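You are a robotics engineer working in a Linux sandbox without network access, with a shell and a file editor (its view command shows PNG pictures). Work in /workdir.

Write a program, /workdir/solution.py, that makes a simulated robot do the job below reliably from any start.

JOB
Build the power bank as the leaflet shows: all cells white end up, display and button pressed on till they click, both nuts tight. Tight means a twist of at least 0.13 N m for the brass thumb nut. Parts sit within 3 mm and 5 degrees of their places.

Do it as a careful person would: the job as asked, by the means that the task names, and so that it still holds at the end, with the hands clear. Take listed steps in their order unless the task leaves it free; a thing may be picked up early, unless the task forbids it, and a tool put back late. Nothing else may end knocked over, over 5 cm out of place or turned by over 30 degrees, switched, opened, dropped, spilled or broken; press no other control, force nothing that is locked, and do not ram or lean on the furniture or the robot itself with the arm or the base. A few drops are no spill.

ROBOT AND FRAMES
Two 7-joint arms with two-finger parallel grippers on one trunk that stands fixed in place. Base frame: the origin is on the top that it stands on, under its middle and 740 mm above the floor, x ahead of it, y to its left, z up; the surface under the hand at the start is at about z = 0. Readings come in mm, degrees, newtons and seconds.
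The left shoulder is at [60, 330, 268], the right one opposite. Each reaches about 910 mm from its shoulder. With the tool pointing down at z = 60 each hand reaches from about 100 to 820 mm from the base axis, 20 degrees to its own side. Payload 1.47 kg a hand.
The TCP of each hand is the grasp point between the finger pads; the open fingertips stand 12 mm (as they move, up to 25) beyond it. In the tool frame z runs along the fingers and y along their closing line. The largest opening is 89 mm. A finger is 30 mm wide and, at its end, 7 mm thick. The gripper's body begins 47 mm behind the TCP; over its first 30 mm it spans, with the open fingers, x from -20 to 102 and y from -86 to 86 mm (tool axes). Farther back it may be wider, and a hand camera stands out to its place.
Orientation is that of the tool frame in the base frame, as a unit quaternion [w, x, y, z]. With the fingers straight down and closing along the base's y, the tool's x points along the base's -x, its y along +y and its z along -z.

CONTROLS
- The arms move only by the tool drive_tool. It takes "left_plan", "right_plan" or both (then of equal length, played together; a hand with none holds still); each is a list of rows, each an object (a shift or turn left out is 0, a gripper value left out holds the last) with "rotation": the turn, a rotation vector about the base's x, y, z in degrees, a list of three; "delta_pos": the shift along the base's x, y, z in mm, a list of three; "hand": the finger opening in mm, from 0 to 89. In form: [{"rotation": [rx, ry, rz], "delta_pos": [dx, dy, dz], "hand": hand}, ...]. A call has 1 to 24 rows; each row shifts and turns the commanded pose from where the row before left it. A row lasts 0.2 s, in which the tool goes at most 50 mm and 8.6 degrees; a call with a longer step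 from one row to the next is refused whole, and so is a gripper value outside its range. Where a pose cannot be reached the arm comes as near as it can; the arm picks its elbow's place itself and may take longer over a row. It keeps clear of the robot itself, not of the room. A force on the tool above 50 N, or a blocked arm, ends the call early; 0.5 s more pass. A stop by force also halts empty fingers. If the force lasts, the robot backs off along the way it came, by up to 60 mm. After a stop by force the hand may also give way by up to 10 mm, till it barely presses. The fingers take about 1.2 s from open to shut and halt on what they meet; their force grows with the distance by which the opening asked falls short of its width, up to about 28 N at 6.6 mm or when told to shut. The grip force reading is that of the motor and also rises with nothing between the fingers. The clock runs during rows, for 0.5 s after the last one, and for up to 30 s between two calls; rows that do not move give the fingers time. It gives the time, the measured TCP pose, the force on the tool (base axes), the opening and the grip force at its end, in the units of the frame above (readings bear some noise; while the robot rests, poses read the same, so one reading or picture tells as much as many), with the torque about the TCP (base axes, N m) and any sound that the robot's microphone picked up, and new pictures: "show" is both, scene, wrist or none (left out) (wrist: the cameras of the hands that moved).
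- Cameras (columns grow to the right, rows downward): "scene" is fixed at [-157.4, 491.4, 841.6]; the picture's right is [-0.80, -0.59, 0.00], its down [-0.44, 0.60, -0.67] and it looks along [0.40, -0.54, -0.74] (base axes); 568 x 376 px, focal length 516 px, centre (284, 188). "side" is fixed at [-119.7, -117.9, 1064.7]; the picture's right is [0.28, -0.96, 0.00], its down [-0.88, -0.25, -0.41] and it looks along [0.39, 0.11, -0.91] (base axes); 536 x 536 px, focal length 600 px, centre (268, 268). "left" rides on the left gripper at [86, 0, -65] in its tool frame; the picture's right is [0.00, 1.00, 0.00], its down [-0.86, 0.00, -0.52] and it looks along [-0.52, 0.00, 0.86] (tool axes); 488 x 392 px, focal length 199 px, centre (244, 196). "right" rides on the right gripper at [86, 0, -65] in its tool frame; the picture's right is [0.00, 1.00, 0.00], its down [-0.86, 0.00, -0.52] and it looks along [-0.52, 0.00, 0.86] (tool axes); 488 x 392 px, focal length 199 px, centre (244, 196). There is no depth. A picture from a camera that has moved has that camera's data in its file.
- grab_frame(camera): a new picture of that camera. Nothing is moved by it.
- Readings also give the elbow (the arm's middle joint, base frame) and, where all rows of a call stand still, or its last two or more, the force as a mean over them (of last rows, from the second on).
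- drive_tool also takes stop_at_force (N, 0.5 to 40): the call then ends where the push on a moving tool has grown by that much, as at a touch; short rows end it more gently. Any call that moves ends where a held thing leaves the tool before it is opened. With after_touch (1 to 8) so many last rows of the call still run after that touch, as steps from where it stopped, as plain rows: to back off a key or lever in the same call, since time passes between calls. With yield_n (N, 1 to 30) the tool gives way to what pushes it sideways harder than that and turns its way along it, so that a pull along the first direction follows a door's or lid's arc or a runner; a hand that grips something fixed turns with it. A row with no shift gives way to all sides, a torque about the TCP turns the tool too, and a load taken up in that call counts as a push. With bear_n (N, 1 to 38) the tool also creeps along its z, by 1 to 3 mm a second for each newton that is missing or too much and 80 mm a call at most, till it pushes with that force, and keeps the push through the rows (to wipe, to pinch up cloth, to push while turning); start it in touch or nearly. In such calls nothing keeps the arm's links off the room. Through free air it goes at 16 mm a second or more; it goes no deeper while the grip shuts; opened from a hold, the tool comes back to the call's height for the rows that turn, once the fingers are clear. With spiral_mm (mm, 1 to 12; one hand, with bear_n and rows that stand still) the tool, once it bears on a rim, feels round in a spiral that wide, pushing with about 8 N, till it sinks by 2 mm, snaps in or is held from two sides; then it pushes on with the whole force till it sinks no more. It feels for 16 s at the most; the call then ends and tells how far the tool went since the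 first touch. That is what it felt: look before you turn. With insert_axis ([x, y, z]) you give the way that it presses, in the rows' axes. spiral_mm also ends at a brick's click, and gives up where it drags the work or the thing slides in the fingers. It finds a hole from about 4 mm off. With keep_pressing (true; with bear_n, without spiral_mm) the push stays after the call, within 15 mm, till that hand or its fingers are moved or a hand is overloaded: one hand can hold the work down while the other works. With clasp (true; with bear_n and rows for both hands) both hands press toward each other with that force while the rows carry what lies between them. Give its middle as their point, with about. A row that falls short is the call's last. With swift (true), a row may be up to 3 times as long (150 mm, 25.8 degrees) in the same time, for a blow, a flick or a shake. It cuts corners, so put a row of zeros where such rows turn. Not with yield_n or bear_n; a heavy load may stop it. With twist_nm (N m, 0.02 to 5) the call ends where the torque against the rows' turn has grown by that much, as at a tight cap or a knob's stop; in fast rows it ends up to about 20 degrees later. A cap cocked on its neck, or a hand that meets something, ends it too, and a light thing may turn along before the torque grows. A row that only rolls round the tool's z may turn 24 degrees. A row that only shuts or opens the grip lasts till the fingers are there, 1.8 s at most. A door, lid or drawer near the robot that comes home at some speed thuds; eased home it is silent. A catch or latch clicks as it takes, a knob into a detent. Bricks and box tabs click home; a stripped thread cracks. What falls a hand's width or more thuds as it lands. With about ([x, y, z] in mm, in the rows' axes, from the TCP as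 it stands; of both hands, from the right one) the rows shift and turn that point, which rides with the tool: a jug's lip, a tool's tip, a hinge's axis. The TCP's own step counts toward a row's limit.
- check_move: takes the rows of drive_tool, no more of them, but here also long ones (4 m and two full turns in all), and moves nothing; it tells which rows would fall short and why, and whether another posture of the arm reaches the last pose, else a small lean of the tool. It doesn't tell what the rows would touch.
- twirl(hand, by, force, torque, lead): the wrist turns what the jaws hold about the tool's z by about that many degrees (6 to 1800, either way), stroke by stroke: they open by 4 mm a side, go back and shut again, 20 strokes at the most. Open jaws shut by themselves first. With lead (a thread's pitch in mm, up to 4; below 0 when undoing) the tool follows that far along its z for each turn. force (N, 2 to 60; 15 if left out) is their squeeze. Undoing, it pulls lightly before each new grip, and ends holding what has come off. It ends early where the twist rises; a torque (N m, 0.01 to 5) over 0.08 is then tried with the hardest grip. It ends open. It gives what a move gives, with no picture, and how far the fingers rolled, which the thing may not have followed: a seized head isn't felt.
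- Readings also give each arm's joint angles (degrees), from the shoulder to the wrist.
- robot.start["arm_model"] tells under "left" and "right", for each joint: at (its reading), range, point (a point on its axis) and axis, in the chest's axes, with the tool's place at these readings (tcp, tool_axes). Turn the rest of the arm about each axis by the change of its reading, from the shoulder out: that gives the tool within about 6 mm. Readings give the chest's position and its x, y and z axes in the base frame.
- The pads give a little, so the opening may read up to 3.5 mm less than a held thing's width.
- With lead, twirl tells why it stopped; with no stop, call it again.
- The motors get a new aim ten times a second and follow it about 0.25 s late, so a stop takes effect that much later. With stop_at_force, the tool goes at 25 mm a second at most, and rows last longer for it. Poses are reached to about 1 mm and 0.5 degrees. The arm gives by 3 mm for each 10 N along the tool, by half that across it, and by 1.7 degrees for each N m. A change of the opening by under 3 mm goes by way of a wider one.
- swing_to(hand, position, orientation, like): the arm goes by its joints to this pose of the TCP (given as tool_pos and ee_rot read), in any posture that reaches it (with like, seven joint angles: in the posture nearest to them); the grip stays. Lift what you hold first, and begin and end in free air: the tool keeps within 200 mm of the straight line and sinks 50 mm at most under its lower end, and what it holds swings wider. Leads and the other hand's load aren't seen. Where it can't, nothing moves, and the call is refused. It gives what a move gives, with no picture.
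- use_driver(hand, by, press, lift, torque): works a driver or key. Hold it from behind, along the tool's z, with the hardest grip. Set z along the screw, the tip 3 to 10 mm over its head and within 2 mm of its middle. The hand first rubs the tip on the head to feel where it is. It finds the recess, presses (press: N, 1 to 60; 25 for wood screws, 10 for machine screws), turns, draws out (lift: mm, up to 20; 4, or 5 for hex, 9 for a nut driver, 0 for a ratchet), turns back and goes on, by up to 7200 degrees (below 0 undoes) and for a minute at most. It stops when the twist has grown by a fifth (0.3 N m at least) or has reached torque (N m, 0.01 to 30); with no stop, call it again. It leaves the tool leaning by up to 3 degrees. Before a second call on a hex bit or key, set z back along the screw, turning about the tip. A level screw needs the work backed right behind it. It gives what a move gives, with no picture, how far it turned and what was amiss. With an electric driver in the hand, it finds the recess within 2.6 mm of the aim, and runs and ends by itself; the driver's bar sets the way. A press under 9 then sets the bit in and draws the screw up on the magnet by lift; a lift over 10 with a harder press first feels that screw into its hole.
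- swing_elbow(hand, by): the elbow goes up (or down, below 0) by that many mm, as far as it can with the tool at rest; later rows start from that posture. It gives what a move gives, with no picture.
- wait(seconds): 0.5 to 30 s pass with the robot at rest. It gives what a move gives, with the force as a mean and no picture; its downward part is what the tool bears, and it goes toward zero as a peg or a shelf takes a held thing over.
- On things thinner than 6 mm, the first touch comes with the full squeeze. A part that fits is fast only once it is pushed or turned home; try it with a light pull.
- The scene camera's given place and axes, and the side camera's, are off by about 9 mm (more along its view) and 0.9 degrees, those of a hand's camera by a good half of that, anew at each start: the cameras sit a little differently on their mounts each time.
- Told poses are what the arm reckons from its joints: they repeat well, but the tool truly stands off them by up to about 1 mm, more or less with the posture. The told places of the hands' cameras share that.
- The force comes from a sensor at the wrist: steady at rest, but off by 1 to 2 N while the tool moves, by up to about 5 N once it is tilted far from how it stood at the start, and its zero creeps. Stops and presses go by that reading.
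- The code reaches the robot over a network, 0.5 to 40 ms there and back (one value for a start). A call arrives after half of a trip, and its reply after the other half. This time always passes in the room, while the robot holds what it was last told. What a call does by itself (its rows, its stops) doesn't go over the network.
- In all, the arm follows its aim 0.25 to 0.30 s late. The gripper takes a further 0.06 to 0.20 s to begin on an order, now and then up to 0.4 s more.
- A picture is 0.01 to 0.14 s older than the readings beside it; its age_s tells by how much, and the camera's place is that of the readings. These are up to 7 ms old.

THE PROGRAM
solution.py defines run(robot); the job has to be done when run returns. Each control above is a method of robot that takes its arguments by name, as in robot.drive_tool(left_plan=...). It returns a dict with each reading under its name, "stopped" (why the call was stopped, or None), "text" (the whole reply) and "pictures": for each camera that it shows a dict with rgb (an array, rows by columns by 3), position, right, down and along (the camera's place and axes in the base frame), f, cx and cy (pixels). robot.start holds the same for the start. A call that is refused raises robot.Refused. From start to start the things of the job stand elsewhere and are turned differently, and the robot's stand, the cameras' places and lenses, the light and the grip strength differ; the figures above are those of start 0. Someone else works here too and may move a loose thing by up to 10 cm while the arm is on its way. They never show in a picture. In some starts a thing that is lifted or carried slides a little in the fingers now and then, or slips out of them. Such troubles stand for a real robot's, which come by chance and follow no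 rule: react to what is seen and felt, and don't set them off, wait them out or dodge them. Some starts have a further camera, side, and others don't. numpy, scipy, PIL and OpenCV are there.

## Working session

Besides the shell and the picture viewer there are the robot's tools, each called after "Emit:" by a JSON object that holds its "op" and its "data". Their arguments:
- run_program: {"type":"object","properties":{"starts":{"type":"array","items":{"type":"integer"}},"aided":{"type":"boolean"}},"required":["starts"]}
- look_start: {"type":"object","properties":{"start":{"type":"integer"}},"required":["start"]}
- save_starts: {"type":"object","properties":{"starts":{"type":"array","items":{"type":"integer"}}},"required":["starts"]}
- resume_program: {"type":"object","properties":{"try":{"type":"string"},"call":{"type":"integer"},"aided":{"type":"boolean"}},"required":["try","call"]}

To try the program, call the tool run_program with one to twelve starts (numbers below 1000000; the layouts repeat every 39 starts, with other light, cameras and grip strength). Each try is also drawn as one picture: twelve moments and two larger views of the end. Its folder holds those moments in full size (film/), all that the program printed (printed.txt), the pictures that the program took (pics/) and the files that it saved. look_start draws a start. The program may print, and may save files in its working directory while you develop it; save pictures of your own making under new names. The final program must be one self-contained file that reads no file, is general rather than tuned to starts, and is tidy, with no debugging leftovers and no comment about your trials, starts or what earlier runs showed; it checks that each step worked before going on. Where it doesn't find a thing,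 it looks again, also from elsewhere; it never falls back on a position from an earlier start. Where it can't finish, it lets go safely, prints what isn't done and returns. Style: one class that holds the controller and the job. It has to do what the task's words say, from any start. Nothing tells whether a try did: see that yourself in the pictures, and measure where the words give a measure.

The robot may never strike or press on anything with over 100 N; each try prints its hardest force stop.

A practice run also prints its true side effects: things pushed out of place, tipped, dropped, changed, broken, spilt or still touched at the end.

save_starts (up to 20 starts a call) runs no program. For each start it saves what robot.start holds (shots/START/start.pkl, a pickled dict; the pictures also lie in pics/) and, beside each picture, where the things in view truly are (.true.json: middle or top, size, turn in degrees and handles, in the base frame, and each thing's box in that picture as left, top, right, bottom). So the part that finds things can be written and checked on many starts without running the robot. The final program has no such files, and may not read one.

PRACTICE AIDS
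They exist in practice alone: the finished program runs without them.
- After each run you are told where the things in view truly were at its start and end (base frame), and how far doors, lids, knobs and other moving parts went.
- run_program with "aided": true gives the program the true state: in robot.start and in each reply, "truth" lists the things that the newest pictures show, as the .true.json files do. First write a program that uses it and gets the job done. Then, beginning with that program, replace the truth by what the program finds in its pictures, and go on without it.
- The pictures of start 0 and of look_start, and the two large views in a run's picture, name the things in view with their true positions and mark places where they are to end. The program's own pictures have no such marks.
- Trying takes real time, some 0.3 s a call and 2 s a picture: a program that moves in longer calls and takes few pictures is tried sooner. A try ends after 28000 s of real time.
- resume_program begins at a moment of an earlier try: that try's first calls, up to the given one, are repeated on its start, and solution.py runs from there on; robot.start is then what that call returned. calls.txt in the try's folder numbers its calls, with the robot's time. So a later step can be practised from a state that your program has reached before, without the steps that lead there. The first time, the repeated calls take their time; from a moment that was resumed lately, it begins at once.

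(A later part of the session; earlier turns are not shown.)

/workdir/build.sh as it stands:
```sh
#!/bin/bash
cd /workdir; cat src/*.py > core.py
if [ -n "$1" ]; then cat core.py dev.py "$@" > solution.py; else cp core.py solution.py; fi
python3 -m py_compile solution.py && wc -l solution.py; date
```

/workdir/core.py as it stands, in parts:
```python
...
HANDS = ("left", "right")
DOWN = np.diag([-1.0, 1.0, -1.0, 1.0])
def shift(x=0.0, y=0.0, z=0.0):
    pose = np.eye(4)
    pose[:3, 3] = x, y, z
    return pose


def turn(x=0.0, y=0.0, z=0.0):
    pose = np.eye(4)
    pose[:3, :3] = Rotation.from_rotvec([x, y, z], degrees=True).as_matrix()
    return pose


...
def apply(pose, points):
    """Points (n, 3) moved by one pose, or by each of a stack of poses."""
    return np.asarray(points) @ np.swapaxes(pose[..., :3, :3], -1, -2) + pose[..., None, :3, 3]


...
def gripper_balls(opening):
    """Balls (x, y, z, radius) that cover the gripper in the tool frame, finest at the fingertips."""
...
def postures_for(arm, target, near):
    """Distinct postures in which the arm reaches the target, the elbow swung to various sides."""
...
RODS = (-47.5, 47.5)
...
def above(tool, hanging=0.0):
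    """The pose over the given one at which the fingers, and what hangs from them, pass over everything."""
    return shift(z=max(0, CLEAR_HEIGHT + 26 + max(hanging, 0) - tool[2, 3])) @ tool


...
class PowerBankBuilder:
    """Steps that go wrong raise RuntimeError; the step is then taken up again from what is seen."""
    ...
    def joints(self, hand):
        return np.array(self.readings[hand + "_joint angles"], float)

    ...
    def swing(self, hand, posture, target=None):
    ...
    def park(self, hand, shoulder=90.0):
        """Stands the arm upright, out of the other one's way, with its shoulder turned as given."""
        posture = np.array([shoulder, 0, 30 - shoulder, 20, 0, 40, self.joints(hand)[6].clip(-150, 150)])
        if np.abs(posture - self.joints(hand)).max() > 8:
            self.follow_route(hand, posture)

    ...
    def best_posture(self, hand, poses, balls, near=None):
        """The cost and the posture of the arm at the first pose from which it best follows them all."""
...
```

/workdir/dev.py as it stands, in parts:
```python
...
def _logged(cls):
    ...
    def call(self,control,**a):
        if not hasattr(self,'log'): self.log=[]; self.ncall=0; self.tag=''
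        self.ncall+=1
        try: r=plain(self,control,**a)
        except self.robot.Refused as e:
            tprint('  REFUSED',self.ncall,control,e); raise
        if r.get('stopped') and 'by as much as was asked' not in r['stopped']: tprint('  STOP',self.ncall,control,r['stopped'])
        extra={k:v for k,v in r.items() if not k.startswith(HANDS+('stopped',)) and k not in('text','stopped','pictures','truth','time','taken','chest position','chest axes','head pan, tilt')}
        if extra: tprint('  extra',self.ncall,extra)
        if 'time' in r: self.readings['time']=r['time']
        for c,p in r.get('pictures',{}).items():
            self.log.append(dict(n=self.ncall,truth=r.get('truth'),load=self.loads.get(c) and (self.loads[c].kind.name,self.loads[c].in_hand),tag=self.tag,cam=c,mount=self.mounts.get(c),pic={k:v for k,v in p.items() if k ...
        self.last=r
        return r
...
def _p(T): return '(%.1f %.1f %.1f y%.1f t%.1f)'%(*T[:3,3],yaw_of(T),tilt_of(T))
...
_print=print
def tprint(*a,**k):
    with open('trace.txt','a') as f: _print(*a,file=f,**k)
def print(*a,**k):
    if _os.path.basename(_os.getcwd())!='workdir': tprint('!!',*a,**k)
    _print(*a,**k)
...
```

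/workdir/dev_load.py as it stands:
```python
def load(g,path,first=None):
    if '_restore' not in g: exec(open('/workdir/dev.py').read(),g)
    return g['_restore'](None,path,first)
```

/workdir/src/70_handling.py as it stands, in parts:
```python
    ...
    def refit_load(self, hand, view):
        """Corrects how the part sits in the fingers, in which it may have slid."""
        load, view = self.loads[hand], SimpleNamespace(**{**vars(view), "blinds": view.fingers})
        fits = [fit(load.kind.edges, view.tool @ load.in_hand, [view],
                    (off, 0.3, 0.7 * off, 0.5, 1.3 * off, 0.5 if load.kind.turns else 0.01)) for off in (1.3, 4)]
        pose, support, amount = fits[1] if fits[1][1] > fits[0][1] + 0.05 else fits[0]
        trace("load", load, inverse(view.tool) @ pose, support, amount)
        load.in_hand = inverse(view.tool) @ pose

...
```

Emit:
{"op": "run_program", "data": {"starts": [0,1,2,3,4,6,7,8], "aided": true}}

```text
start 0: the program crashed; ended at 117 s after 60 calls; force stops 0; side effects: pb plate is still touched; picture: runs/030_start0/film.png
truly, at the start (base frame, mm): power bank base middle [273.0, 28.0, 54.0], turned 173.0 degrees; green contact plate middle [207.0, -165.0, 11.0], turned -82.0 degrees; black cell holder middle [221.0, -356.0, 12.0], turned -139.0 degrees; purple cell middle [341.0, 260.0, 33.0], turned -32.0 degrees; purple cell middle [255.0, 217.0, 33.0], turned -43.0 degrees; purple cell middle [255.0, 167.0, 33.0], turned 4.0 degrees; purple cell middle [404.0, -197.0, 33.0], turned -111.0 degrees; purple cell middle [41.0, 196.0, 33.0], turned 104.0 degrees; purple cell middle [205.0, 217.0, 33.0], turned 145.0 degrees; purple cell middle [205.0, 167.0, 33.0], turned -168.0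 degrees; purple cell middle [145.0, -190.0, 33.0], turned 46.0 degrees; orange cell cap middle [310.0, -176.0, 7.0], turned 161.0 degrees; white spacer middle [112.0, 61.0, 5.0], turned -139.0 degrees; white spacer middle [95.0, -59.0, 5.0], turned 71.0 degrees; blue control board middle [312.0, 174.0, 12.0], turned -94.0 degrees; silver case middle [429.0, 14.0, 40.0], turned -78.0 degrees
truly, at the end (base frame, mm): power bank base middle [273.0, 28.0, 54.0], turned 173.0 degrees; green contact plate middle [234.0, 78.0, 133.0], turned -7.0 degrees; black cell holder middle [221.0, -356.0, 12.0], turned -139.0 degrees; purple cell middle [341.0, 260.0, 33.0], turned -32.0 degrees; purple cell middle [255.0, 217.0, 33.0], turned -43.0 degrees; purple cell middle [255.0, 167.0, 33.0], turned 4.0 degrees; purple cell middle [404.0, -197.0, 33.0], turned -111.0 degrees; purple cell middle [41.0, 196.0, 33.0], turned 104.0 degrees; purple cell middle [205.0, 217.0, 33.0], turned 145.0 degrees; purple cell middle [205.0, 167.0, 33.0], turned -168.0 degrees; purple cell middle [145.0, -190.0, 33.0], turned 46.0 degrees; orange cell cap middle [310.0, -176.0, 7.0], turned 161.0 degrees; white spacer middle [112.0, 61.0, 5.0], turned -139.0 degrees; white spacer middle [95.0, -59.0, 5.0], turned 71.0 degrees; blue control board middle [312.0, 174.0, 12.0], turned -94.0 degrees; silver case middle [429.0, 14.0, 40.0], turned -78.0 degrees
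Traceback (most recent call last):
  File "solution.py", line 1554, in run
    try: b.build()
         ~~~~~~~^^
  File "solution.py", line 1465, in build
    self.assemble()
    ~~~~~~~~~~~~~^^
  File "solution.py", line 1549, in asm
    return assemble(self)
  File "solution.py", line 1470, in assemble
    if not self.fit_part(kind):
           ~~~~~~~~~~~~~^^^^^^
  File "solution.py", line 1546, in fp
    r=fit_part(self,kind); _checkpoint(self,kind.name); return r
  File "solution.py", line 1453, in fit_part
    self.install(next((hand for hand in HANDS if self.loads[hand]), None) or self.fetch(kind))
    ~~~~~~~~~~~~^^^^^^^^^^^^^^^^^^^^^^^^^^^^^^^^^^^^^^^^^^^^^^^^^^^^^^^^^^^^^^^^^^^^^^^^^^^^^^
  File "solution.py", line 1367, in install
    self.refit_load(hand, views[0])
    ~~~~~~~~~~~~~~~^^^^^^^^^^^^^^^^
  File "solution.py", line 1295, in refit_load
    pose, support, amount = fits[fits[1][1] > fits[0][1] + 0.05]
                            ~~~~^^^^^^^^^^^^^^^^^^^^^^^^^^^^^^^^
TypeError: list indices must be integers or slices, not numpy.bool

start 1: the program crashed; ended at 138 s after 67 calls; force stops 0; side effects: pb plate is still touched; picture: runs/030_start1/film.png
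truly, at the start (base frame, mm): power bank base middle [174.0, 30.0, 54.0], turned -13.0 degrees; green contact plate middle [179.0, -114.0, 7.0], turned -110.0 degrees; black cell holder middle [78.0, -120.0, 12.0], turned 104.0 degrees; purple cell middle [255.0, 268.0, 33.0], turned -90.0 degrees; purple cell middle [255.0, 217.0, 33.0], turned -43.0 degrees; purple cell middle [255.0, 168.0, 33.0], turned 4.0 degrees; purple cell middle [255.0, 117.0, 33.0], turned 51.0 degrees; purple cell middle [234.0, 313.0, 33.0], turned -74.0 degrees; purple cell middle [205.0, 217.0, 33.0], turned 145.0 degrees; purple cell middle [205.0, 168.0, 33.0], turned -168.0 degrees; purple cell middle [205.0, 117.0, 33.0], turned -121.0 degrees; orange cell cap middle [292.0, -183.0, 7.0], turned -71.0 degrees; white spacer middle [159.0, -215.0, 5.0], turned 158.0 degrees; white spacer middle [261.0, -38.0, 5.0], turned 45.0 degrees; blue control board middle [321.0, 249.0, 13.0], turned -83.0 degrees; silver case middle [393.0, 38.0, 40.0], turned 54.0 degrees
truly, at the end (base frame, mm): power bank base middle [174.0, 30.0, 54.0], turned -13.0 degrees; green contact plate middle [141.0, 82.0, 130.0], turned -13.0 degrees; black cell holder middle [78.0, -120.0, 12.0], turned 104.0 degrees; purple cell middle [255.0, 268.0, 33.0], turned -90.0 degrees; purple cell middle [255.0, 217.0, 33.0], turned -43.0 degrees; purple cell middle [255.0, 168.0, 33.0], turned 4.0 degrees; purple cell middle [255.0, 117.0, 33.0], turned 51.0 degrees; purple cell middle [234.0, 313.0, 33.0], turned -74.0 degrees; purple cell middle [205.0, 217.0, 33.0], turned 145.0 degrees; purple cell middle [205.0, 168.0, 33.0], turned -168.0 degrees; purple cell middle [205.0, 117.0, 33.0], turned -121.0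 degrees; orange cell cap middle [292.0, -183.0, 7.0], turned -71.0 degrees; white spacer middle [159.0, -215.0, 5.0], turned 158.0 degrees; white spacer middle [261.0, -38.0, 5.0], turned 45.0 degrees; blue control board middle [321.0, 249.0, 13.0], turned -83.0 degrees; silver case middle [393.0, 38.0, 40.0], turned 54.0 degrees
Traceback (most recent call last):
  File "solution.py", line 1554, in run
    try: b.build()
         ~~~~~~~^^
  File "solution.py", line 1465, in build
    self.assemble()
    ~~~~~~~~~~~~~^^
  File "solution.py", line 1549, in asm
    return assemble(self)
  File "solution.py", line 1470, in assemble
    if not self.fit_part(kind):
           ~~~~~~~~~~~~~^^^^^^
  File "solution.py", line 1546, in fp
    r=fit_part(self,kind); _checkpoint(self,kind.name); return r
  File "solution.py", line 1453, in fit_part
    self.install(next((hand for hand in HANDS if self.loads[hand]), None) or self.fetch(kind))
    ~~~~~~~~~~~~^^^^^^^^^^^^^^^^^^^^^^^^^^^^^^^^^^^^^^^^^^^^^^^^^^^^^^^^^^^^^^^^^^^^^^^^^^^^^^
  File "solution.py", line 1367, in install
    self.refit_load(hand, views[0])
    ~~~~~~~~~~~~~~~^^^^^^^^^^^^^^^^
  File "solution.py", line 1295, in refit_load
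    pose, support, amount = fits[fits[1][1] > fits[0][1] + 0.05]
                            ~~~~^^^^^^^^^^^^^^^^^^^^^^^^^^^^^^^^
TypeError: list indices must be integers or slices, not numpy.bool

start 2: the program crashed; ended at 137 s after 73 calls; force stops 0; side effects: pb plate is still touched; picture: runs/030_start2/film.png
truly, at the start (base frame, mm): power bank base middle [301.0, -395.0, 54.0], turned 19.0 degrees; green contact plate middle [255.0, -538.0, 11.0], turned -79.0 degrees; black cell holder middle [143.0, -530.0, 12.0], turned -62.0 degrees; purple cell middle [305.0, -83.0, 33.0], turned -90.0 degrees; purple cell middle [305.0, -133.0, 33.0], turned -43.0 degrees; purple cell middle [305.0, -183.0, 33.0], turned 4.0 degrees; purple cell middle [304.0, -266.0, 33.0], turned -47.0 degrees; purple cell middle [145.0, -84.0, 33.0], turned -100.0 degrees; purple cell middle [255.0, -133.0, 33.0], turned 145.0 degrees; purple cell middle [255.0, -183.0, 33.0], turned -168.0 degrees; purple cell middle [207.0, -403.0, 33.0], turned -104.0 degrees; orange cell cap middle [454.0, -513.0, 7.0], turned -91.0 degrees; white spacer middle [417.0, -647.0, 5.0], turned 146.0 degrees; white spacer middle [375.0, -299.0, 5.0], turned -175.0 degrees; blue control board middle [392.0, -38.0, 7.0], turned -9.0 degrees; silver case middle [465.0, -374.0, 40.0], turned 154.0 degrees
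truly, at the end (base frame, mm): power bank base middle [301.0, -395.0, 54.0], turned 19.0 degrees; green contact plate middle [244.0, -368.0, 134.0], turned 19.0 degrees; black cell holder middle [143.0, -530.0, 12.0], turned -62.0 degrees; purple cell middle [305.0, -83.0, 33.0], turned -90.0 degrees; purple cell middle [305.0, -133.0, 33.0], turned -43.0 degrees; purple cell middle [305.0, -183.0, 33.0], turned 4.0 degrees; purple cell middle [304.0, -266.0, 33.0], turned -47.0 degrees; purple cell middle [145.0, -84.0, 33.0], turned -100.0 degrees; purple cell middle [255.0, -133.0, 33.0], turned 145.0 degrees; purple cell middle [255.0, -183.0, 33.0], turned -168.0 degrees; purple cell middle [207.0, -403.0, 33.0], turned -104.0 degrees; orange cell cap middle [454.0, -513.0, 7.0], turned -91.0 degrees; white spacer middle [417.0, -647.0, 5.0], turned 146.0 degrees; white spacer middle [375.0, -299.0, 5.0], turned -175.0 degrees; blue control board middle [392.0, -38.0, 7.0], turned -9.0 degrees; silver case middle [465.0, -374.0, 40.0], turned 154.0 degrees
Traceback (most recent call last):
  File "solution.py", line 1554, in run
    try: b.build()
         ~~~~~~~^^
  File "solution.py", line 1465, in build
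    self.assemble()
    ~~~~~~~~~~~~~^^
  File "solution.py", line 1549, in asm
    return assemble(self)
  File "solution.py", line 1470, in assemble
    if not self.fit_part(kind):
           ~~~~~~~~~~~~~^^^^^^
  File "solution.py", line 1546, in fp
    r=fit_part(self,kind); _checkpoint(self,kind.name); return r
  File "solution.py", line 1453, in fit_part
    self.install(next((hand for hand in HANDS if self.loads[hand]), None) or self.fetch(kind))
    ~~~~~~~~~~~~^^^^^^^^^^^^^^^^^^^^^^^^^^^^^^^^^^^^^^^^^^^^^^^^^^^^^^^^^^^^^^^^^^^^^^^^^^^^^^
  File "solution.py", line 1367, in install
    self.refit_load(hand, views[0])
    ~~~~~~~~~~~~~~~^^^^^^^^^^^^^^^^
  File "solution.py", line 1295, in refit_load
    pose, support, amount = fits[fits[1][1] > fits[0][1] + 0.05]
                            ~~~~^^^^^^^^^^^^^^^^^^^^^^^^^^^^^^^^
TypeError: list indices must be integers or slices, not numpy.bool

start 3: the program crashed; ended at 138 s after 65 calls; force stops 0; side effects: pb plate is still touched; picture: runs/030_start3/film.png
truly, at the start (base frame, mm): power bank base middle [245.0, -16.0, 54.0], turned 1.0 degrees; green contact plate middle [251.0, -206.0, 11.0], turned -89.0 degrees; black cell holder middle [240.0, -362.0, 12.0], turned -137.0 degrees; purple cell middle [467.0, 275.0, 33.0], turned -58.0 degrees; purple cell middle [305.0, 167.0, 33.0], turned -43.0 degrees; purple cell middle [439.0, 30.0, 33.0], turned 150.0 degrees; purple cell middle [357.0, -208.0, 33.0], turned 171.0 degrees; purple cell middle [248.0, 268.0, 33.0], turned -150.0 degrees; purple cell middle [255.0, 167.0, 33.0], turned 145.0 degrees; purple cell middle [255.0, 117.0, 33.0], turned -168.0 degrees; purple cell middle [255.0, 67.0, 33.0], turned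 -121.0 degrees; orange cell cap middle [358.0, -419.0, 7.0], turned 110.0 degrees; white spacer middle [344.0, -134.0, 5.0], turned -70.0 degrees; white spacer middle [392.0, -216.0, 5.0], turned 24.0 degrees; blue control board middle [130.0, 160.0, 7.0], turned -174.0 degrees; silver case middle [433.0, -62.0, 40.0], turned -33.0 degrees
truly, at the end (base frame, mm): power bank base middle [245.0, -16.0, 54.0], turned 1.0 degrees; green contact plate middle [200.0, 27.0, 133.0], turned 1.0 degrees; black cell holder middle [240.0, -362.0, 12.0], turned -137.0 degrees; purple cell middle [467.0, 275.0, 33.0], turned -58.0 degrees; purple cell middle [305.0, 167.0, 33.0], turned -43.0 degrees; purple cell middle [439.0, 30.0, 33.0], turned 150.0 degrees; purple cell middle [357.0, -208.0, 33.0], turned 171.0 degrees; purple cell middle [248.0, 268.0, 33.0], turned -150.0 degrees; purple cell middle [255.0, 167.0, 33.0], turned 145.0 degrees; purple cell middle [255.0, 117.0, 33.0], turned -168.0 degrees; purple cell middle [255.0, 67.0, 33.0], turned -121.0 degrees; orange cell cap middle [358.0, -419.0, 7.0], turned 110.0 degrees; white spacer middle [344.0, -134.0, 5.0], turned -70.0 degrees; white spacer middle [392.0, -216.0, 5.0], turned 24.0 degrees; blue control board middle [130.0, 160.0, 7.0], turned -174.0 degrees; silver case middle [433.0, -62.0, 40.0], turned -33.0 degrees
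Traceback (most recent call last):
  File "solution.py", line 1554, in run
    try: b.build()
         ~~~~~~~^^
  File "solution.py", line 1465, in build
    self.assemble()
    ~~~~~~~~~~~~~^^
  File "solution.py", line 1549, in asm
    return assemble(self)
  File "solution.py", line 1470, in assemble
    if not self.fit_part(kind):
           ~~~~~~~~~~~~~^^^^^^
  File "solution.py", line 1546, in fp
    r=fit_part(self,kind); _checkpoint(self,kind.name); return r
  File "solution.py", line 1453, in fit_part
    self.install(next((hand for hand in HANDS if self.loads[hand]), None) or self.fetch(kind))
    ~~~~~~~~~~~~^^^^^^^^^^^^^^^^^^^^^^^^^^^^^^^^^^^^^^^^^^^^^^^^^^^^^^^^^^^^^^^^^^^^^^^^^^^^^^
  File "solution.py", line 1367, in install
    self.refit_load(hand, views[0])
    ~~~~~~~~~~~~~~~^^^^^^^^^^^^^^^^
  File "solution.py", line 1295, in refit_load
    pose, support, amount = fits[fits[1][1] > fits[0][1] + 0.05]
                            ~~~~^^^^^^^^^^^^^^^^^^^^^^^^^^^^^^^^
TypeError: list indices must be integers or slices, not numpy.bool

start 4: the program crashed; ended at 134 s after 67 calls; force stops 0; side effects: pb plate is still touched; picture: runs/030_start4/film.png
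truly, at the start (base frame, mm): power bank base middle [213.0, -40.0, 54.0], turned -2.0 degrees; green contact plate middle [260.0, -158.0, 11.0], turned -88.0 degrees; black cell holder middle [167.0, -244.0, 12.0], turned 103.0 degrees; purple cell middle [305.0, 268.0, 33.0], turned -90.0 degrees; purple cell middle [305.0, 217.0, 33.0], turned -43.0 degrees; purple cell middle [305.0, 168.0, 33.0], turned 4.0 degrees; purple cell middle [317.0, 26.0, 33.0], turned 110.0 degrees; purple cell middle [181.0, 350.0, 33.0], turned -172.0 degrees; purple cell middle [255.0, 217.0, 33.0], turned 145.0 degrees; purple cell middle [255.0, 168.0, 33.0], turned -168.0 degrees; purple cell middle [255.0, 117.0, 33.0], turned -121.0 degrees; orange cell cap middle [384.0, -383.0, 7.0], turned -42.0 degrees; white spacer middle [239.0, -322.0, 5.0], turned 69.0 degrees; white spacer middle [309.0, -259.0, 5.0], turned -154.0 degrees; blue control board middle [369.0, -137.0, 7.0], turned -162.0 degrees; silver case middle [452.0, -11.0, 40.0], turned -95.0 degrees
truly, at the end (base frame, mm): power bank base middle [213.0, -40.0, 54.0], turned -2.0 degrees; green contact plate middle [170.0, 7.0, 134.0], turned -2.0 degrees; black cell holder middle [167.0, -244.0, 12.0], turned 103.0 degrees; purple cell middle [305.0, 268.0, 33.0], turned -90.0 degrees; purple cell middle [305.0, 217.0, 33.0], turned -43.0 degrees; purple cell middle [305.0, 168.0, 33.0], turned 4.0 degrees; purple cell middle [317.0, 26.0, 33.0], turned 110.0 degrees; purple cell middle [181.0, 350.0, 33.0], turned -172.0 degrees; purple cell middle [255.0, 217.0, 33.0], turned 145.0 degrees; purple cell middle [255.0, 168.0, 33.0], turned -168.0 degrees; purple cell middle [255.0, 117.0, 33.0], turned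 -121.0 degrees; orange cell cap middle [384.0, -383.0, 7.0], turned -42.0 degrees; white spacer middle [239.0, -322.0, 5.0], turned 69.0 degrees; white spacer middle [309.0, -259.0, 5.0], turned -154.0 degrees; blue control board middle [369.0, -137.0, 7.0], turned -162.0 degrees; silver case middle [452.0, -11.0, 40.0], turned -95.0 degrees
Traceback (most recent call last):
  File "solution.py", line 1554, in run
    try: b.build()
         ~~~~~~~^^
  File "solution.py", line 1465, in build
    self.assemble()
    ~~~~~~~~~~~~~^^
  File "solution.py", line 1549, in asm
    return assemble(self)
  File "solution.py", line 1470, in assemble
    if not self.fit_part(kind):
           ~~~~~~~~~~~~~^^^^^^
  File "solution.py", line 1546, in fp
    r=fit_part(self,kind); _checkpoint(self,kind.name); return r
  File "solution.py", line 1453, in fit_part
    self.install(next((hand for hand in HANDS if self.loads[hand]), None) or self.fetch(kind))
    ~~~~~~~~~~~~^^^^^^^^^^^^^^^^^^^^^^^^^^^^^^^^^^^^^^^^^^^^^^^^^^^^^^^^^^^^^^^^^^^^^^^^^^^^^^
  File "solution.py", line 1367, in install
    self.refit_load(hand, views[0])
    ~~~~~~~~~~~~~~~^^^^^^^^^^^^^^^^
  File "solution.py", line 1295, in refit_load
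    pose, support, amount = fits[fits[1][1] > fits[0][1] + 0.05]
                            ~~~~^^^^^^^^^^^^^^^^^^^^^^^^^^^^^^^^
TypeError: list indices must be integers or slices, not numpy.bool

start 6: the program ran to its end; ended at 163 s after 93 calls; force stops 0; side effects: pb plate is still touched; picture: runs/030_start6/film.png
truly, at the start (base frame, mm): power bank base middle [102.0, -168.0, 54.0], turned 80.0 degrees; green contact plate middle [242.0, -380.0, 9.0], turned -76.0 degrees; black cell holder middle [158.0, -453.0, 12.0], turned 79.0 degrees; purple cell middle [305.0, 17.0, 33.0], turned -90.0 degrees; purple cell middle [305.0, -33.0, 33.0], turned -43.0 degrees; purple cell middle [305.0, -83.0, 33.0], turned 4.0 degrees; purple cell middle [313.0, -183.0, 33.0], turned 118.0 degrees; purple cell middle [385.0, 34.0, 33.0], turned -14.0 degrees; purple cell middle [255.0, -33.0, 33.0], turned 145.0 degrees; purple cell middle [255.0, -83.0, 33.0], turned -168.0 degrees; purple cell middle [255.0, -133.0, 33.0], turned -121.0 degrees; orange cell cap middle [385.0, -387.0, 7.0], turned 157.0 degrees; white spacer middle [499.0, -406.0, 5.0], turned 71.0 degrees; white spacer middle [208.0, -149.0, 5.0], turned 30.0 degrees; blue control board middle [385.0, -81.0, 15.0], turned -89.0 degrees; silver case middle [423.0, -217.0, 40.0], turned -178.0 degrees
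truly, at the end (base frame, mm): power bank base middle [102.0, -168.0, 54.0], turned 80.0 degrees; green contact plate middle [63.0, -195.0, 127.0], turned 79.0 degrees; black cell holder middle [158.0, -453.0, 12.0], turned 79.0 degrees; purple cell middle [305.0, 17.0, 33.0], turned -90.0 degrees; purple cell middle [305.0, -33.0, 33.0], turned -43.0 degrees; purple cell middle [305.0, -83.0, 33.0], turned 4.0 degrees; purple cell middle [313.0, -183.0, 33.0], turned 118.0 degrees; purple cell middle [385.0, 34.0, 33.0], turned -14.0 degrees; purple cell middle [255.0, -33.0, 33.0], turned 145.0 degrees; purple cell middle [255.0, -83.0, 33.0], turned -168.0 degrees; purple cell middle [255.0, -133.0, 33.0], turned -121.0 degrees; orange cell cap middle [385.0, -387.0, 7.0], turned 157.0 degrees; white spacer middle [499.0, -406.0, 5.0], turned 71.0 degrees; white spacer middle [208.0, -149.0, 5.0], turned 30.0 degrees; blue control board middle [385.0, -81.0, 15.0], turned -89.0 degrees; silver case middle [423.0, -217.0, 40.0], turned -178.0 degrees
contact plate: the hand fell short of its aim
contact plate: the hand fell short of its aim
contact plate: the hand fell short of its aim
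contact plate: the hand fell short of its aim
contact plate: the hand fell short of its aim
contact plate: the hand fell short of its aim
contact plate: the hand fell short of its aim
contact plate: the hand fell short of its aim
Not done from the contact plate on.

start 7: the program crashed; ended at 150 s after 79 calls; force stops 0; side effects: pb plate is still touched; picture: runs/030_start7/film.png
truly, at the start (base frame, mm): power bank base middle [178.0, -112.0, 54.0], turned -74.0 degrees; green contact plate middle [249.0, -399.0, 11.0], turned -113.0 degrees; black cell holder middle [352.0, -183.0, 12.0], turned -102.0 degrees; purple cell middle [326.0, 70.0, 33.0], turned -92.0 degrees; purple cell middle [305.0, -33.0, 33.0], turned -43.0 degrees; purple cell middle [347.0, -93.0, 33.0], turned 94.0 degrees; purple cell middle [241.0, -226.0, 33.0], turned -156.0 degrees; purple cell middle [147.0, 11.0, 33.0], turned 5.0 degrees; purple cell middle [255.0, -33.0, 33.0], turned 145.0 degrees; purple cell middle [255.0, -83.0, 33.0], turned -168.0 degrees; purple cell middle [255.0, -133.0, 33.0], turned -121.0 degrees; orange cell cap middle [216.0, -284.0, 7.0], turned 174.0 degrees; white spacer middle [160.0, -635.0, 5.0], turned -84.0 degrees; white spacer middle [388.0, -509.0, 5.0], turned 6.0 degrees; blue control board middle [409.0, -46.0, 14.0], turned -83.0 degrees; silver case middle [448.0, -201.0, 40.0], turned -90.0 degrees
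truly, at the end (base frame, mm): power bank base middle [178.0, -112.0, 54.0], turned -74.0 degrees; green contact plate middle [146.0, -167.0, 134.0], turned 106.0 degrees; black cell holder middle [352.0, -183.0, 12.0], turned -102.0 degrees; purple cell middle [326.0, 70.0, 33.0], turned -92.0 degrees; purple cell middle [305.0, -33.0, 33.0], turned -43.0 degrees; purple cell middle [347.0, -93.0, 33.0], turned 94.0 degrees; purple cell middle [241.0, -226.0, 33.0], turned -156.0 degrees; purple cell middle [147.0, 11.0, 33.0], turned 5.0 degrees; purple cell middle [255.0, -33.0, 33.0], turned 145.0 degrees; purple cell middle [255.0, -83.0, 33.0], turned -168.0 degrees; purple cell middle [255.0, -133.0, 33.0], turned -121.0 degrees; orange cell cap middle [216.0, -284.0, 7.0], turned 174.0 degrees; white spacer middle [160.0, -635.0, 5.0], turned -84.0 degrees; blue control board middle [409.0, -46.0, 14.0], turned -83.0 degrees; silver case middle [448.0, -201.0, 40.0], turned -90.0 degrees; grey top plate middle [485.0, -60.0, 12.0], turned -89.0 degrees
contact plate: no clear way for the right arm
Traceback (most recent call last):
  File "solution.py", line 1554, in run
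    try: b.build()
         ~~~~~~~^^
  File "solution.py", line 1465, in build
    self.assemble()
    ~~~~~~~~~~~~~^^
  File "solution.py", line 1549, in asm
    return assemble(self)
  File "solution.py", line 1470, in assemble
    if not self.fit_part(kind):
           ~~~~~~~~~~~~~^^^^^^
  File "solution.py", line 1546, in fp
    r=fit_part(self,kind); _checkpoint(self,kind.name); return r
  File "solution.py", line 1453, in fit_part
    self.install(next((hand for hand in HANDS if self.loads[hand]), None) or self.fetch(kind))
    ~~~~~~~~~~~~^^^^^^^^^^^^^^^^^^^^^^^^^^^^^^^^^^^^^^^^^^^^^^^^^^^^^^^^^^^^^^^^^^^^^^^^^^^^^^
  File "solution.py", line 1367, in install
    self.refit_load(hand, views[0])
    ~~~~~~~~~~~~~~~^^^^^^^^^^^^^^^^
  File "solution.py", line 1295, in refit_load
    pose, support, amount = fits[fits[1][1] > fits[0][1] + 0.05]
                            ~~~~^^^^^^^^^^^^^^^^^^^^^^^^^^^^^^^^
TypeError: list indices must be integers or slices, not numpy.bool

start 8: the program crashed; ended at 141 s after 67 calls; force stops 0; side effects: pb plate is still touched; picture: runs/030_start8/film.png
truly, at the start (base frame, mm): power bank base middle [333.0, 23.0, 54.0], turned 11.0 degrees; green contact plate middle [155.0, -177.0, 3.0], turned -100.0 degrees; black cell holder middle [206.0, -368.0, 12.0], turned -101.0 degrees; purple cell middle [305.0, 218.0, 33.0], turned -90.0 degrees; purple cell middle [305.0, 167.0, 33.0], turned -43.0 degrees; purple cell middle [305.0, 118.0, 33.0], turned 4.0 degrees; purple cell middle [371.0, -174.0, 33.0], turned 11.0 degrees; purple cell middle [157.0, 163.0, 33.0], turned 34.0 degrees; purple cell middle [255.0, 167.0, 33.0], turned 145.0 degrees; purple cell middle [255.0, 118.0, 33.0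], turned -168.0 degrees; purple cell middle [162.0, -90.0, 33.0], turned -11.0 degrees; orange cell cap middle [390.0, -285.0, 7.0], turned 90.0 degrees; white spacer middle [490.0, -308.0, 5.0], turned 23.0 degrees; white spacer middle [333.0, -306.0, 5.0], turned 14.0 degrees; blue control board middle [371.0, 173.0, 14.0], turned -73.0 degrees; silver case middle [474.0, -30.0, 40.0], turned -83.0 degrees
truly, at the end (base frame, mm): power bank base middle [333.0, 23.0, 54.0], turned 11.0 degrees; green contact plate middle [280.0, 59.0, 129.0], turned 11.0 degrees; black cell holder middle [206.0, -368.0, 12.0], turned -101.0 degrees; purple cell middle [305.0, 218.0, 33.0], turned -90.0 degrees; purple cell middle [305.0, 167.0, 33.0], turned -43.0 degrees; purple cell middle [305.0, 118.0, 33.0], turned 4.0 degrees; purple cell middle [371.0, -174.0, 33.0], turned 11.0 degrees; purple cell middle [157.0, 163.0, 33.0], turned 34.0 degrees; purple cell middle [255.0, 167.0, 33.0], turned 145.0 degrees; purple cell middle [255.0, 118.0, 33.0], turned -168.0 degrees; purple cell middle [162.0, -90.0, 33.0], turned -11.0 degrees; orange cell cap middle [390.0, -285.0, 7.0], turned 90.0 degrees; white spacer middle [333.0, -306.0, 5.0], turned 14.0 degrees; blue control board middle [371.0, 173.0, 14.0], turned -73.0 degrees; silver case middle [474.0, -30.0, 40.0], turned -83.0 degrees; grey top plate middle [477.0, 116.0, 12.0], turned -82.0 degrees
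Traceback (most recent call last):
  File "solution.py", line 1554, in run
    try: b.build()
         ~~~~~~~^^
  File "solution.py", line 1465, in build
    self.assemble()
    ~~~~~~~~~~~~~^^
  File "solution.py", line 1549, in asm
    return assemble(self)
  File "solution.py", line 1470, in assemble
    if not self.fit_part(kind):
           ~~~~~~~~~~~~~^^^^^^
  File "solution.py", line 1546, in fp
    r=fit_part(self,kind); _checkpoint(self,kind.name); return r
  File "solution.py", line 1453, in fit_part
    self.install(next((hand for hand in HANDS if self.loads[hand]), None) or self.fetch(kind))
    ~~~~~~~~~~~~^^^^^^^^^^^^^^^^^^^^^^^^^^^^^^^^^^^^^^^^^^^^^^^^^^^^^^^^^^^^^^^^^^^^^^^^^^^^^^
  File "solution.py", line 1367, in install
    self.refit_load(hand, views[0])
    ~~~~~~~~~~~~~~~^^^^^^^^^^^^^^^^
  File "solution.py", line 1295, in refit_load
    pose, support, amount = fits[fits[1][1] > fits[0][1] + 0.05]
                            ~~~~^^^^^^^^^^^^^^^^^^^^^^^^^^^^^^^^
TypeError: list indices must be integers or slices, not numpy.bool
```

```bash
cd /workdir && python - <<'EOF'
s=open('src/70_handling.py').read()
s=s.replace("fits[fits[1][1] > fits[0][1] + 0.05]","fits[1] if fits[1][1] > fits[0][1] + 0.05 else fits[0]")
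open('src/70_handling.py','w').write(s)
EOF
for s in 0 1 2 3 4 6 7 8; do echo "== $s"; grep -v "found" runs/030_start$s/trace.txt | cut -c1-170 | head -12; done; grep -c found runs/030_start*/trace.txt
```

```text
== 0
  survey 10 []
== checkpoint survey call 37 t 54.5
--- contact plate 37 54.5 cpu 39
  plan left 7.11 54
  refit plate (205.8 -165.2 7.6 y97.9 t2.0) [0.17 1.09 -0.53|1.00 -1.05 0.11] 0.77/277
  refit plate (206.4 -165.6 8.4 y97.9 t0.2) [-0.39 -0.55 0.85|-1.67 0.69 -0.09] 0.64/570
  grip -3.56 45.1 [-0.2  0.3  0.4]
== 1
  survey 11 ['rack']
== checkpoint survey call 43 t 69.9
--- contact plate 43 69.9 cpu 46
  plan left 6.9 54
  refit plate (179.7 -111.7 4.0 y70.6 t9.8) [2.31 0.57 0.04|0.83 -0.32 -0.02] 0.76/272
  refit plate (179.5 -112.4 4.7 y70.6 t11.1) [-0.67 -0.07 0.71|-1.31 -0.54 -0.09] 0.73/562
  grip 0.05 44.8 [-0.4  0.8  3.1]
== 2
  survey 14 []
== checkpoint survey call 52 t 79.3
--- contact plate 52 79.3 cpu 47
  plan right 9.07 54
  refit plate (254.1 -537.1 6.6 y101.1 t0.9) [0.52 0.26 -1.40|0.91 0.02 0.02] 0.78/273
  refit plate (254.3 -537.7 7.7 y101.1 t0.4) [-0.65 -0.08 1.11|-0.50 -0.02 -0.02] 0.77/565
  grip -3.55 44.9 [-0.1  0.   0.4]
== 3
  survey 11 []
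== checkpoint survey call 42 t 71.5
--- contact plate 42 71.5 cpu 50
  plan left 5.65 54
  refit plate (250.3 -204.4 6.8 y90.6 t0.5) [1.57 0.46 -1.15|0.09 -0.53 -0.11] 0.78/268
  refit plate (250.4 -204.3 7.9 y90.6 t0.7) [0.04 -0.14 1.10|-0.10 0.58 -0.08] 0.71/556
  grip -4.13 44.8 [-0.1  0.   0.5]
== 4
  survey 11 []
== checkpoint survey call 43 t 67.9
--- contact plate 43 67.9 cpu 48
  plan left 5.89 54
  refit plate (260.2 -156.8 6.9 y92.1 t0.1) [0.83 0.14 -0.81|0.16 -0.23 -0.06] 0.75/270
  refit plate (260.2 -157.3 7.5 y92.1 t0.4) [-0.55 0.01 0.64|0.27 -0.17 0.01] 0.72/559
  grip -2.99 44.8 [0.1 0.  0.4]
== 6
  survey 12 ['rack']
== checkpoint survey call 43 t 63.8
--- contact plate 43 63.8 cpu 53
  plan right 15.43 54
  refit plate (242.2 -379.7 7.0 y104.5 t16.9) [0.19 1.43 1.25|0.91 -0.08 -0.02] 0.73/271
  refit plate (242.5 -380.4 7.7 y104.4 t17.7) [-0.73 -0.35 0.67|-0.84 0.42 0.06] 0.72/560
  grip 1.36 44.8 [-0.4  0.1  0.8]
!! contact plate: the hand fell short of its aim
!! contact plate: the hand fell short of its aim
!! contact plate: the hand fell short of its aim
!! contact plate: the hand fell short of its aim
!! contact plate: the hand fell short of its aim
== 7
  survey 13 []
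== checkpoint survey call 49 t 81.2
--- contact plate 49 81.2 cpu 55
  plan right 13.65 54
  refit plate (250.1 -398.1 7.0 y67.1 t0.7) [1.22 -0.46 -1.28|0.43 0.36 -0.08] 0.78/272
  refit plate (250.4 -398.0 7.4 y67.1 t0.8) [0.19 -0.18 0.43|-0.75 0.16 -0.01] 0.73/562
  grip -3.59 44.9 [-0.5 -0.2  0.4]
!! contact plate: no clear way for the right arm
== 8
  survey 11 []
== checkpoint survey call 44 t 76.2
--- contact plate 44 76.2 cpu 42
  plan left 5.94 54
  refit plate (153.6 -178.7 0.8 y79.7 t1.4) [-1.89 1.25 0.91|0.42 0.41 0.10] 0.78/259
  refit plate (154.2 -177.5 0.5 y79.7 t0.9) [1.29 -0.39 -0.30|-0.59 0.09 0.04] 0.68/543
  grip -0.6 44.7 [ 1.6 -1.   2.5]
runs/030_start0/trace.txt:23
runs/030_start1/trace.txt:22
runs/030_start2/trace.txt:23
runs/030_start3/trace.txt:23
runs/030_start4/trace.txt:23
runs/030_start6/trace.txt:22
runs/030_start7/trace.txt:27
runs/030_start8/trace.txt:23
```

```bash
cd /workdir && export OMP_NUM_THREADS=1 OPENBLAS_NUM_THREADS=1 && ./build.sh >/dev/null; grep -v "refit\|grip" runs/030_start7/trace.txt | tail -12 | cut -c1-150; tail -5 runs/030_start6/calls.txt; cat > t6.py <<'EOF'
exec(open('core.py').read())
import dev_load as D, time, glob, json
b=D.load(globals(),'runs/030_start0/state_0037.pkl'); b.room=[]
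balls=gripper_balls(54)
for s in range(39):
    T=json.load(open(glob.glob('shots/%d/pics/*scene.true.json'%s)[0])); T=T if isinstance(T,list) else T.get('things',T)
    t=[t for t in T if 'base' in t['name']]
    if not t:
        for f in glob.glob('shots/%d/pics/*.true.json'%s):
            T=json.load(open(f)); T=T if isinstance(T,list) else T.get('things',T); t=t or [t for t in T if 'base' in t['name']]
    t=t[0]; P=shift(*t['centre'][:2])@turn(z=t['yaw']); out=[]
    for hand in HANDS:
        near=np.array([0,-20,0,110,0,70,0.])
        c=[]
        for yaw in (0,180):
            tool=P@shift(z=36)@turn(z=yaw)@DOWN
            ps=postures_for(b.arms[hand],above(tool),near); 
            c.append(min([b.best_posture(hand,[above(tool,30),tool],balls,p)[0] for p in ps[:3]]+[np.inf]))
        out.append('%s %.1f %.1f'%(hand[0],*c))
    rods=apply(P,[(x,0,0) for x in RODS])
    print(s,_p(P),*out,'foot %.0f'%min(np.linalg.norm(rods-b.arms[h].foot,axis=1).min() for h in HANDS),'post %.0f'%np.linalg.norm(rods,axis=1).min())
EOF
python t6.py
```

```text
  found cell (304.3 -32.3 -0.2 y0.0 t0.0) 0.51 0.98
  found cell (254.3 -82.5 -0.3 y0.0 t0.0) 0.48 0.96
  found cell (254.5 -132.5 -0.3 y0.0 t0.0) 0.46 0.95
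  survey 13 []
== checkpoint survey call 49 t 81.2
--- contact plate 49 81.2 cpu 55
  plan right 13.65 54
  REFUSED 69 swing_to it found no way there; nothing moved
  REFUSED 70 swing_to it found no way there; nothing moved
  REFUSED 71 swing_to it found no way there; nothing moved
!! contact plate: no clear way for the right arm
  REFUSED 74 swing_to it found no way there; nothing moved
89 157.8 s drive_tool
90 159.9 s wait
91 160.9 s swing_to
92 162.0 s swing_to
93 162.9 s drive_tool
0 (273.0 28.0 0.0 y173.0 t0.0) l 0.1 0.1 r 0.1 0.1 foot 339 post 228
1 (174.0 30.0 0.0 y-13.0 t0.0) l 0.1 0.1 r 0.1 0.1 foot 297 post 134
2 (301.0 -395.0 0.0 y19.0 t0.0) l inf inf r 3.2 3.1 foot 212 post 484
3 (245.0 -16.0 0.0 y1.0 t0.0) l 0.1 0.1 r 0.1 0.1 foot 342 post 198
4 (213.0 -40.0 0.0 y-2.0 t0.0) l 0.1 0.1 r 0.1 0.1 foot 310 post 170
5 (174.0 -24.0 0.0 y170.0 t0.0) l 0.1 0.1 r 0.1 0.1 foot 322 post 128
6 (102.0 -168.0 0.0 y80.0 t0.0) l 0.1 1.9 r inf 4.8 foot 120 post 164
7 (178.0 -112.0 0.0 y-74.0 t0.0) l 2.7 0.1 r 3.2 3.2 foot 217 post 178
8 (333.0 23.0 0.0 y11.0 t0.0) l 0.1 0.1 r 0.1 0.1 foot 389 post 287
9 (329.0 -81.0 0.0 y-93.0 t0.0) l 0.1 0.1 r 0.1 0.1 foot 334 post 333
10 (307.0 -73.0 0.0 y115.0 t0.0) l 0.1 1.9 r 0.1 0.1 foot 342 post 288
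11 (181.0 13.0 0.0 y-171.0 t0.0) l 0.1 0.1 r 0.1 0.1 foot 333 post 134
12 (134.0 103.0 0.0 y-112.0 t0.0) l 3.7 3.7 r 0.1 2.7 foot 205 post 130
13 (228.0 -87.0 0.0 y-169.0 t0.0) l 0.1 0.1 r 0.9 0.9 foot 264 post 205
14 (174.0 -208.0 0.0 y93.0 t0.0) l 0.1 1.8 r 4.9 11.9 foot 138 post 235
15 (278.0 -39.0 0.0 y-4.0 t0.0) l 0.1 0.1 r 0.1 0.1 foot 340 post 233
16 (137.0 -167.0 0.0 y100.0 t0.0) l 0.1 2.6 r 4.5 7.2 foot 144 post 176
17 (220.0 -10.0 0.0 y-160.0 t0.0) l 0.1 0.1 r 0.1 0.1 foot 325 post 177
18 (284.0 -481.0 0.0 y-147.0 t0.0) l inf inf r 2.2 2.2 foot 255 post 559
19 (173.0 -352.0 0.0 y102.0 t0.0) l 4.2 7.7 r inf inf foot 106 post 346
20 (217.0 -37.0 0.0 y165.0 t0.0) l 0.1 0.1 r 0.1 0.1 foot 325 post 173
21 (259.0 -363.0 0.0 y-35.0 t0.0) l inf inf r 5.7 4.5 foot 160 post 401
22 (300.0 -46.0 0.0 y-109.0 t0.0) l 0.1 0.1 r 0.1 1.1 foot 328 post 299
23 (333.0 -63.0 0.0 y-102.0 t0.0) l 0.1 0.1 r 0.1 0.1 foot 344 post 341
24 (133.0 -106.0 0.0 y-7.0 t0.0) l 0.1 0.1 r 3.8 3.8 foot 231 post 132
25 (72.0 -92.0 0.0 y178.0 t0.0) l 0.1 0.1 r 3.7 3.7 foot 242 post 94
26 (249.0 -91.0 0.0 y176.0 t0.0) l 0.1 0.1 r 0.5 0.5 foot 281 post 220
27 (223.0 -99.0 0.0 y116.0 t0.0) l 0.1 1.7 r 1.6 1.6 foot 263 post 210
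28 (353.0 -5.0 0.0 y158.0 t0.0) l 0.1 0.1 r 0.1 0.1 foot 403 post 309
29 (84.0 -125.0 0.0 y-83.0 t0.0) l 2.0 0.1 r 4.5 13.1 foot 161 post 110
30 (189.0 -48.0 0.0 y-147.0 t0.0) l 0.1 0.1 r 0.2 0.2 foot 271 post 166
31 (378.0 -299.0 0.0 y-28.0 t0.0) l 4.0 3.8 r 0.1 0.1 foot 281 post 435
32 (202.0 -10.0 0.0 y-87.0 t0.0) l 1.4 0.1 r 0.1 0.1 foot 309 post 203
33 (281.0 -21.0 0.0 y63.0 t0.0) l 0.1 0.1 r 4.2 0.1 foot 333 post 267
34 (343.0 -40.0 0.0 y-93.0 t0.0) l 0.1 0.1 r 0.1 0.1 foot 371 post 346
35 (249.0 -32.0 0.0 y-96.0 t0.0) l 0.1 0.1 r 0.1 0.1 foot 311 post 254
36 (408.0 -63.0 0.0 y1.0 t0.0) l 0.1 0.1 r 0.1 0.1 foot 402 post 366
37 (234.0 -237.0 0.0 y-112.0 t0.0) l 0.1 0.1 r 4.5 4.5 foot 164 post 317
38 (300.0 -69.0 0.0 y-102.0 t0.0) l 0.1 0.1 r 0.1 0.1 foot 315 post 311
```

```bash
cd /workdir && python - <<'EOF'
s=open('dev.py').read()
s=s.replace("tprint('  REFUSED',self.ncall,control,e)","tprint('  REFUSED',self.ncall,control,e,a.get('hand') and (self.joints(a['hand']),np.array(a.get('like',0)),np.array(a.get('position',0))))")
open('dev.py','w').write(s)
EOF
cat > exp_a.py <<'EOF'
def run(robot):
    b=PowerBankBuilder(robot); b.room=[]; hand='right'; arm=b.arms[hand]; out=[]
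    b.park('left')
    for heading in (0,70):
        for rel in range(0,360,45):
            T=shift(*arm.foot)@turn(z=heading)@shift(340,0,230)@turn(z=rel)@DOWN
            c,p=b.best_posture(hand,[T],gripper_balls(89),np.array([heading,-20,0,110,0,70,0.]))
            try: b.swing(hand,p,T)
            except Exception as e: _print('no',heading,rel); continue
            for z in (26,90,155,230):
                d=turn(z=heading)[:3,:3]@(-10,0,0)
                rows=[{'delta_pos':[0,0,z-230]}]+[{'delta_pos':d.tolist()}]*23
                r=robot.check_move(right_plan=rows); out.append((heading,rel,z,b.joints(hand),T,r['text']))
    _pickle.dump(out,open('cm.pkl','wb')); _print(out[0][-1][:600])
EOF
./build.sh exp_a.py
```

```text
1565 solution.py
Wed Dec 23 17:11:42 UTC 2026
```

Emit:
{"op": "run_program", "data": {"starts": [7], "aided": true}}

```text
start 7: the program ran to its end; ended at 43 s after 82 calls; force stops 0; side effects: none; picture: runs/031_start7/film.png
truly, at the start (base frame, mm): power bank base middle [178.0, -112.0, 54.0], turned -74.0 degrees; green contact plate middle [249.0, -399.0, 11.0], turned -113.0 degrees; black cell holder middle [352.0, -183.0, 12.0], turned -102.0 degrees; purple cell middle [326.0, 70.0, 33.0], turned -92.0 degrees; purple cell middle [305.0, -33.0, 33.0], turned -43.0 degrees; purple cell middle [347.0, -93.0, 33.0], turned 94.0 degrees; purple cell middle [241.0, -226.0, 33.0], turned -156.0 degrees; purple cell middle [147.0, 11.0, 33.0], turned 5.0 degrees; purple cell middle [255.0, -33.0, 33.0], turned 145.0 degrees; purple cell middle [255.0, -83.0, 33.0], turned -168.0 degrees; purple cell middle [255.0, -133.0, 33.0], turned -121.0 degrees; orange cell cap middle [216.0, -284.0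, 7.0], turned 174.0 degrees; white spacer middle [160.0, -635.0, 5.0], turned -84.0 degrees; white spacer middle [388.0, -509.0, 5.0], turned 6.0 degrees; blue control board middle [409.0, -46.0, 14.0], turned -83.0 degrees; silver case middle [448.0, -201.0, 40.0], turned -90.0 degrees
truly, at the end (base frame, mm): power bank base middle [178.0, -112.0, 54.0], turned -74.0 degrees; green contact plate middle [249.0, -399.0, 11.0], turned -113.0 degrees; black cell holder middle [352.0, -183.0, 12.0], turned -102.0 degrees; purple cell middle [326.0, 70.0, 33.0], turned -92.0 degrees; purple cell middle [305.0, -33.0, 33.0], turned -43.0 degrees; purple cell middle [347.0, -93.0, 33.0], turned 94.0 degrees; purple cell middle [241.0, -226.0, 33.0], turned -156.0 degrees; purple cell middle [147.0, 11.0, 33.0], turned 5.0 degrees; purple cell middle [255.0, -33.0, 33.0], turned 145.0 degrees; purple cell middle [255.0, -83.0, 33.0], turned -168.0 degrees; purple cell middle [255.0, -133.0, 33.0], turned -121.0 degrees; orange cell cap middle [216.0, -284.0, 7.0], turned 174.0 degrees; white spacer middle [388.0, -509.0, 5.0], turned 6.0 degrees; blue control board middle [409.0, -46.0, 14.0], turned -83.0 degrees; silver case middle [448.0, -201.0, 40.0], turned -90.0 degrees; grey top plate middle [485.0, -60.0, 12.0], turned -89.0 degrees
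right hand would fall short: row 14, 15, 16, 17, 18, 19, 20, 21, 22, 23, 24 (row 14: the arm would meet the robot's body; short by 10.0 mm and 0.0 degrees; no clear posture reaches the last pose from here)
```

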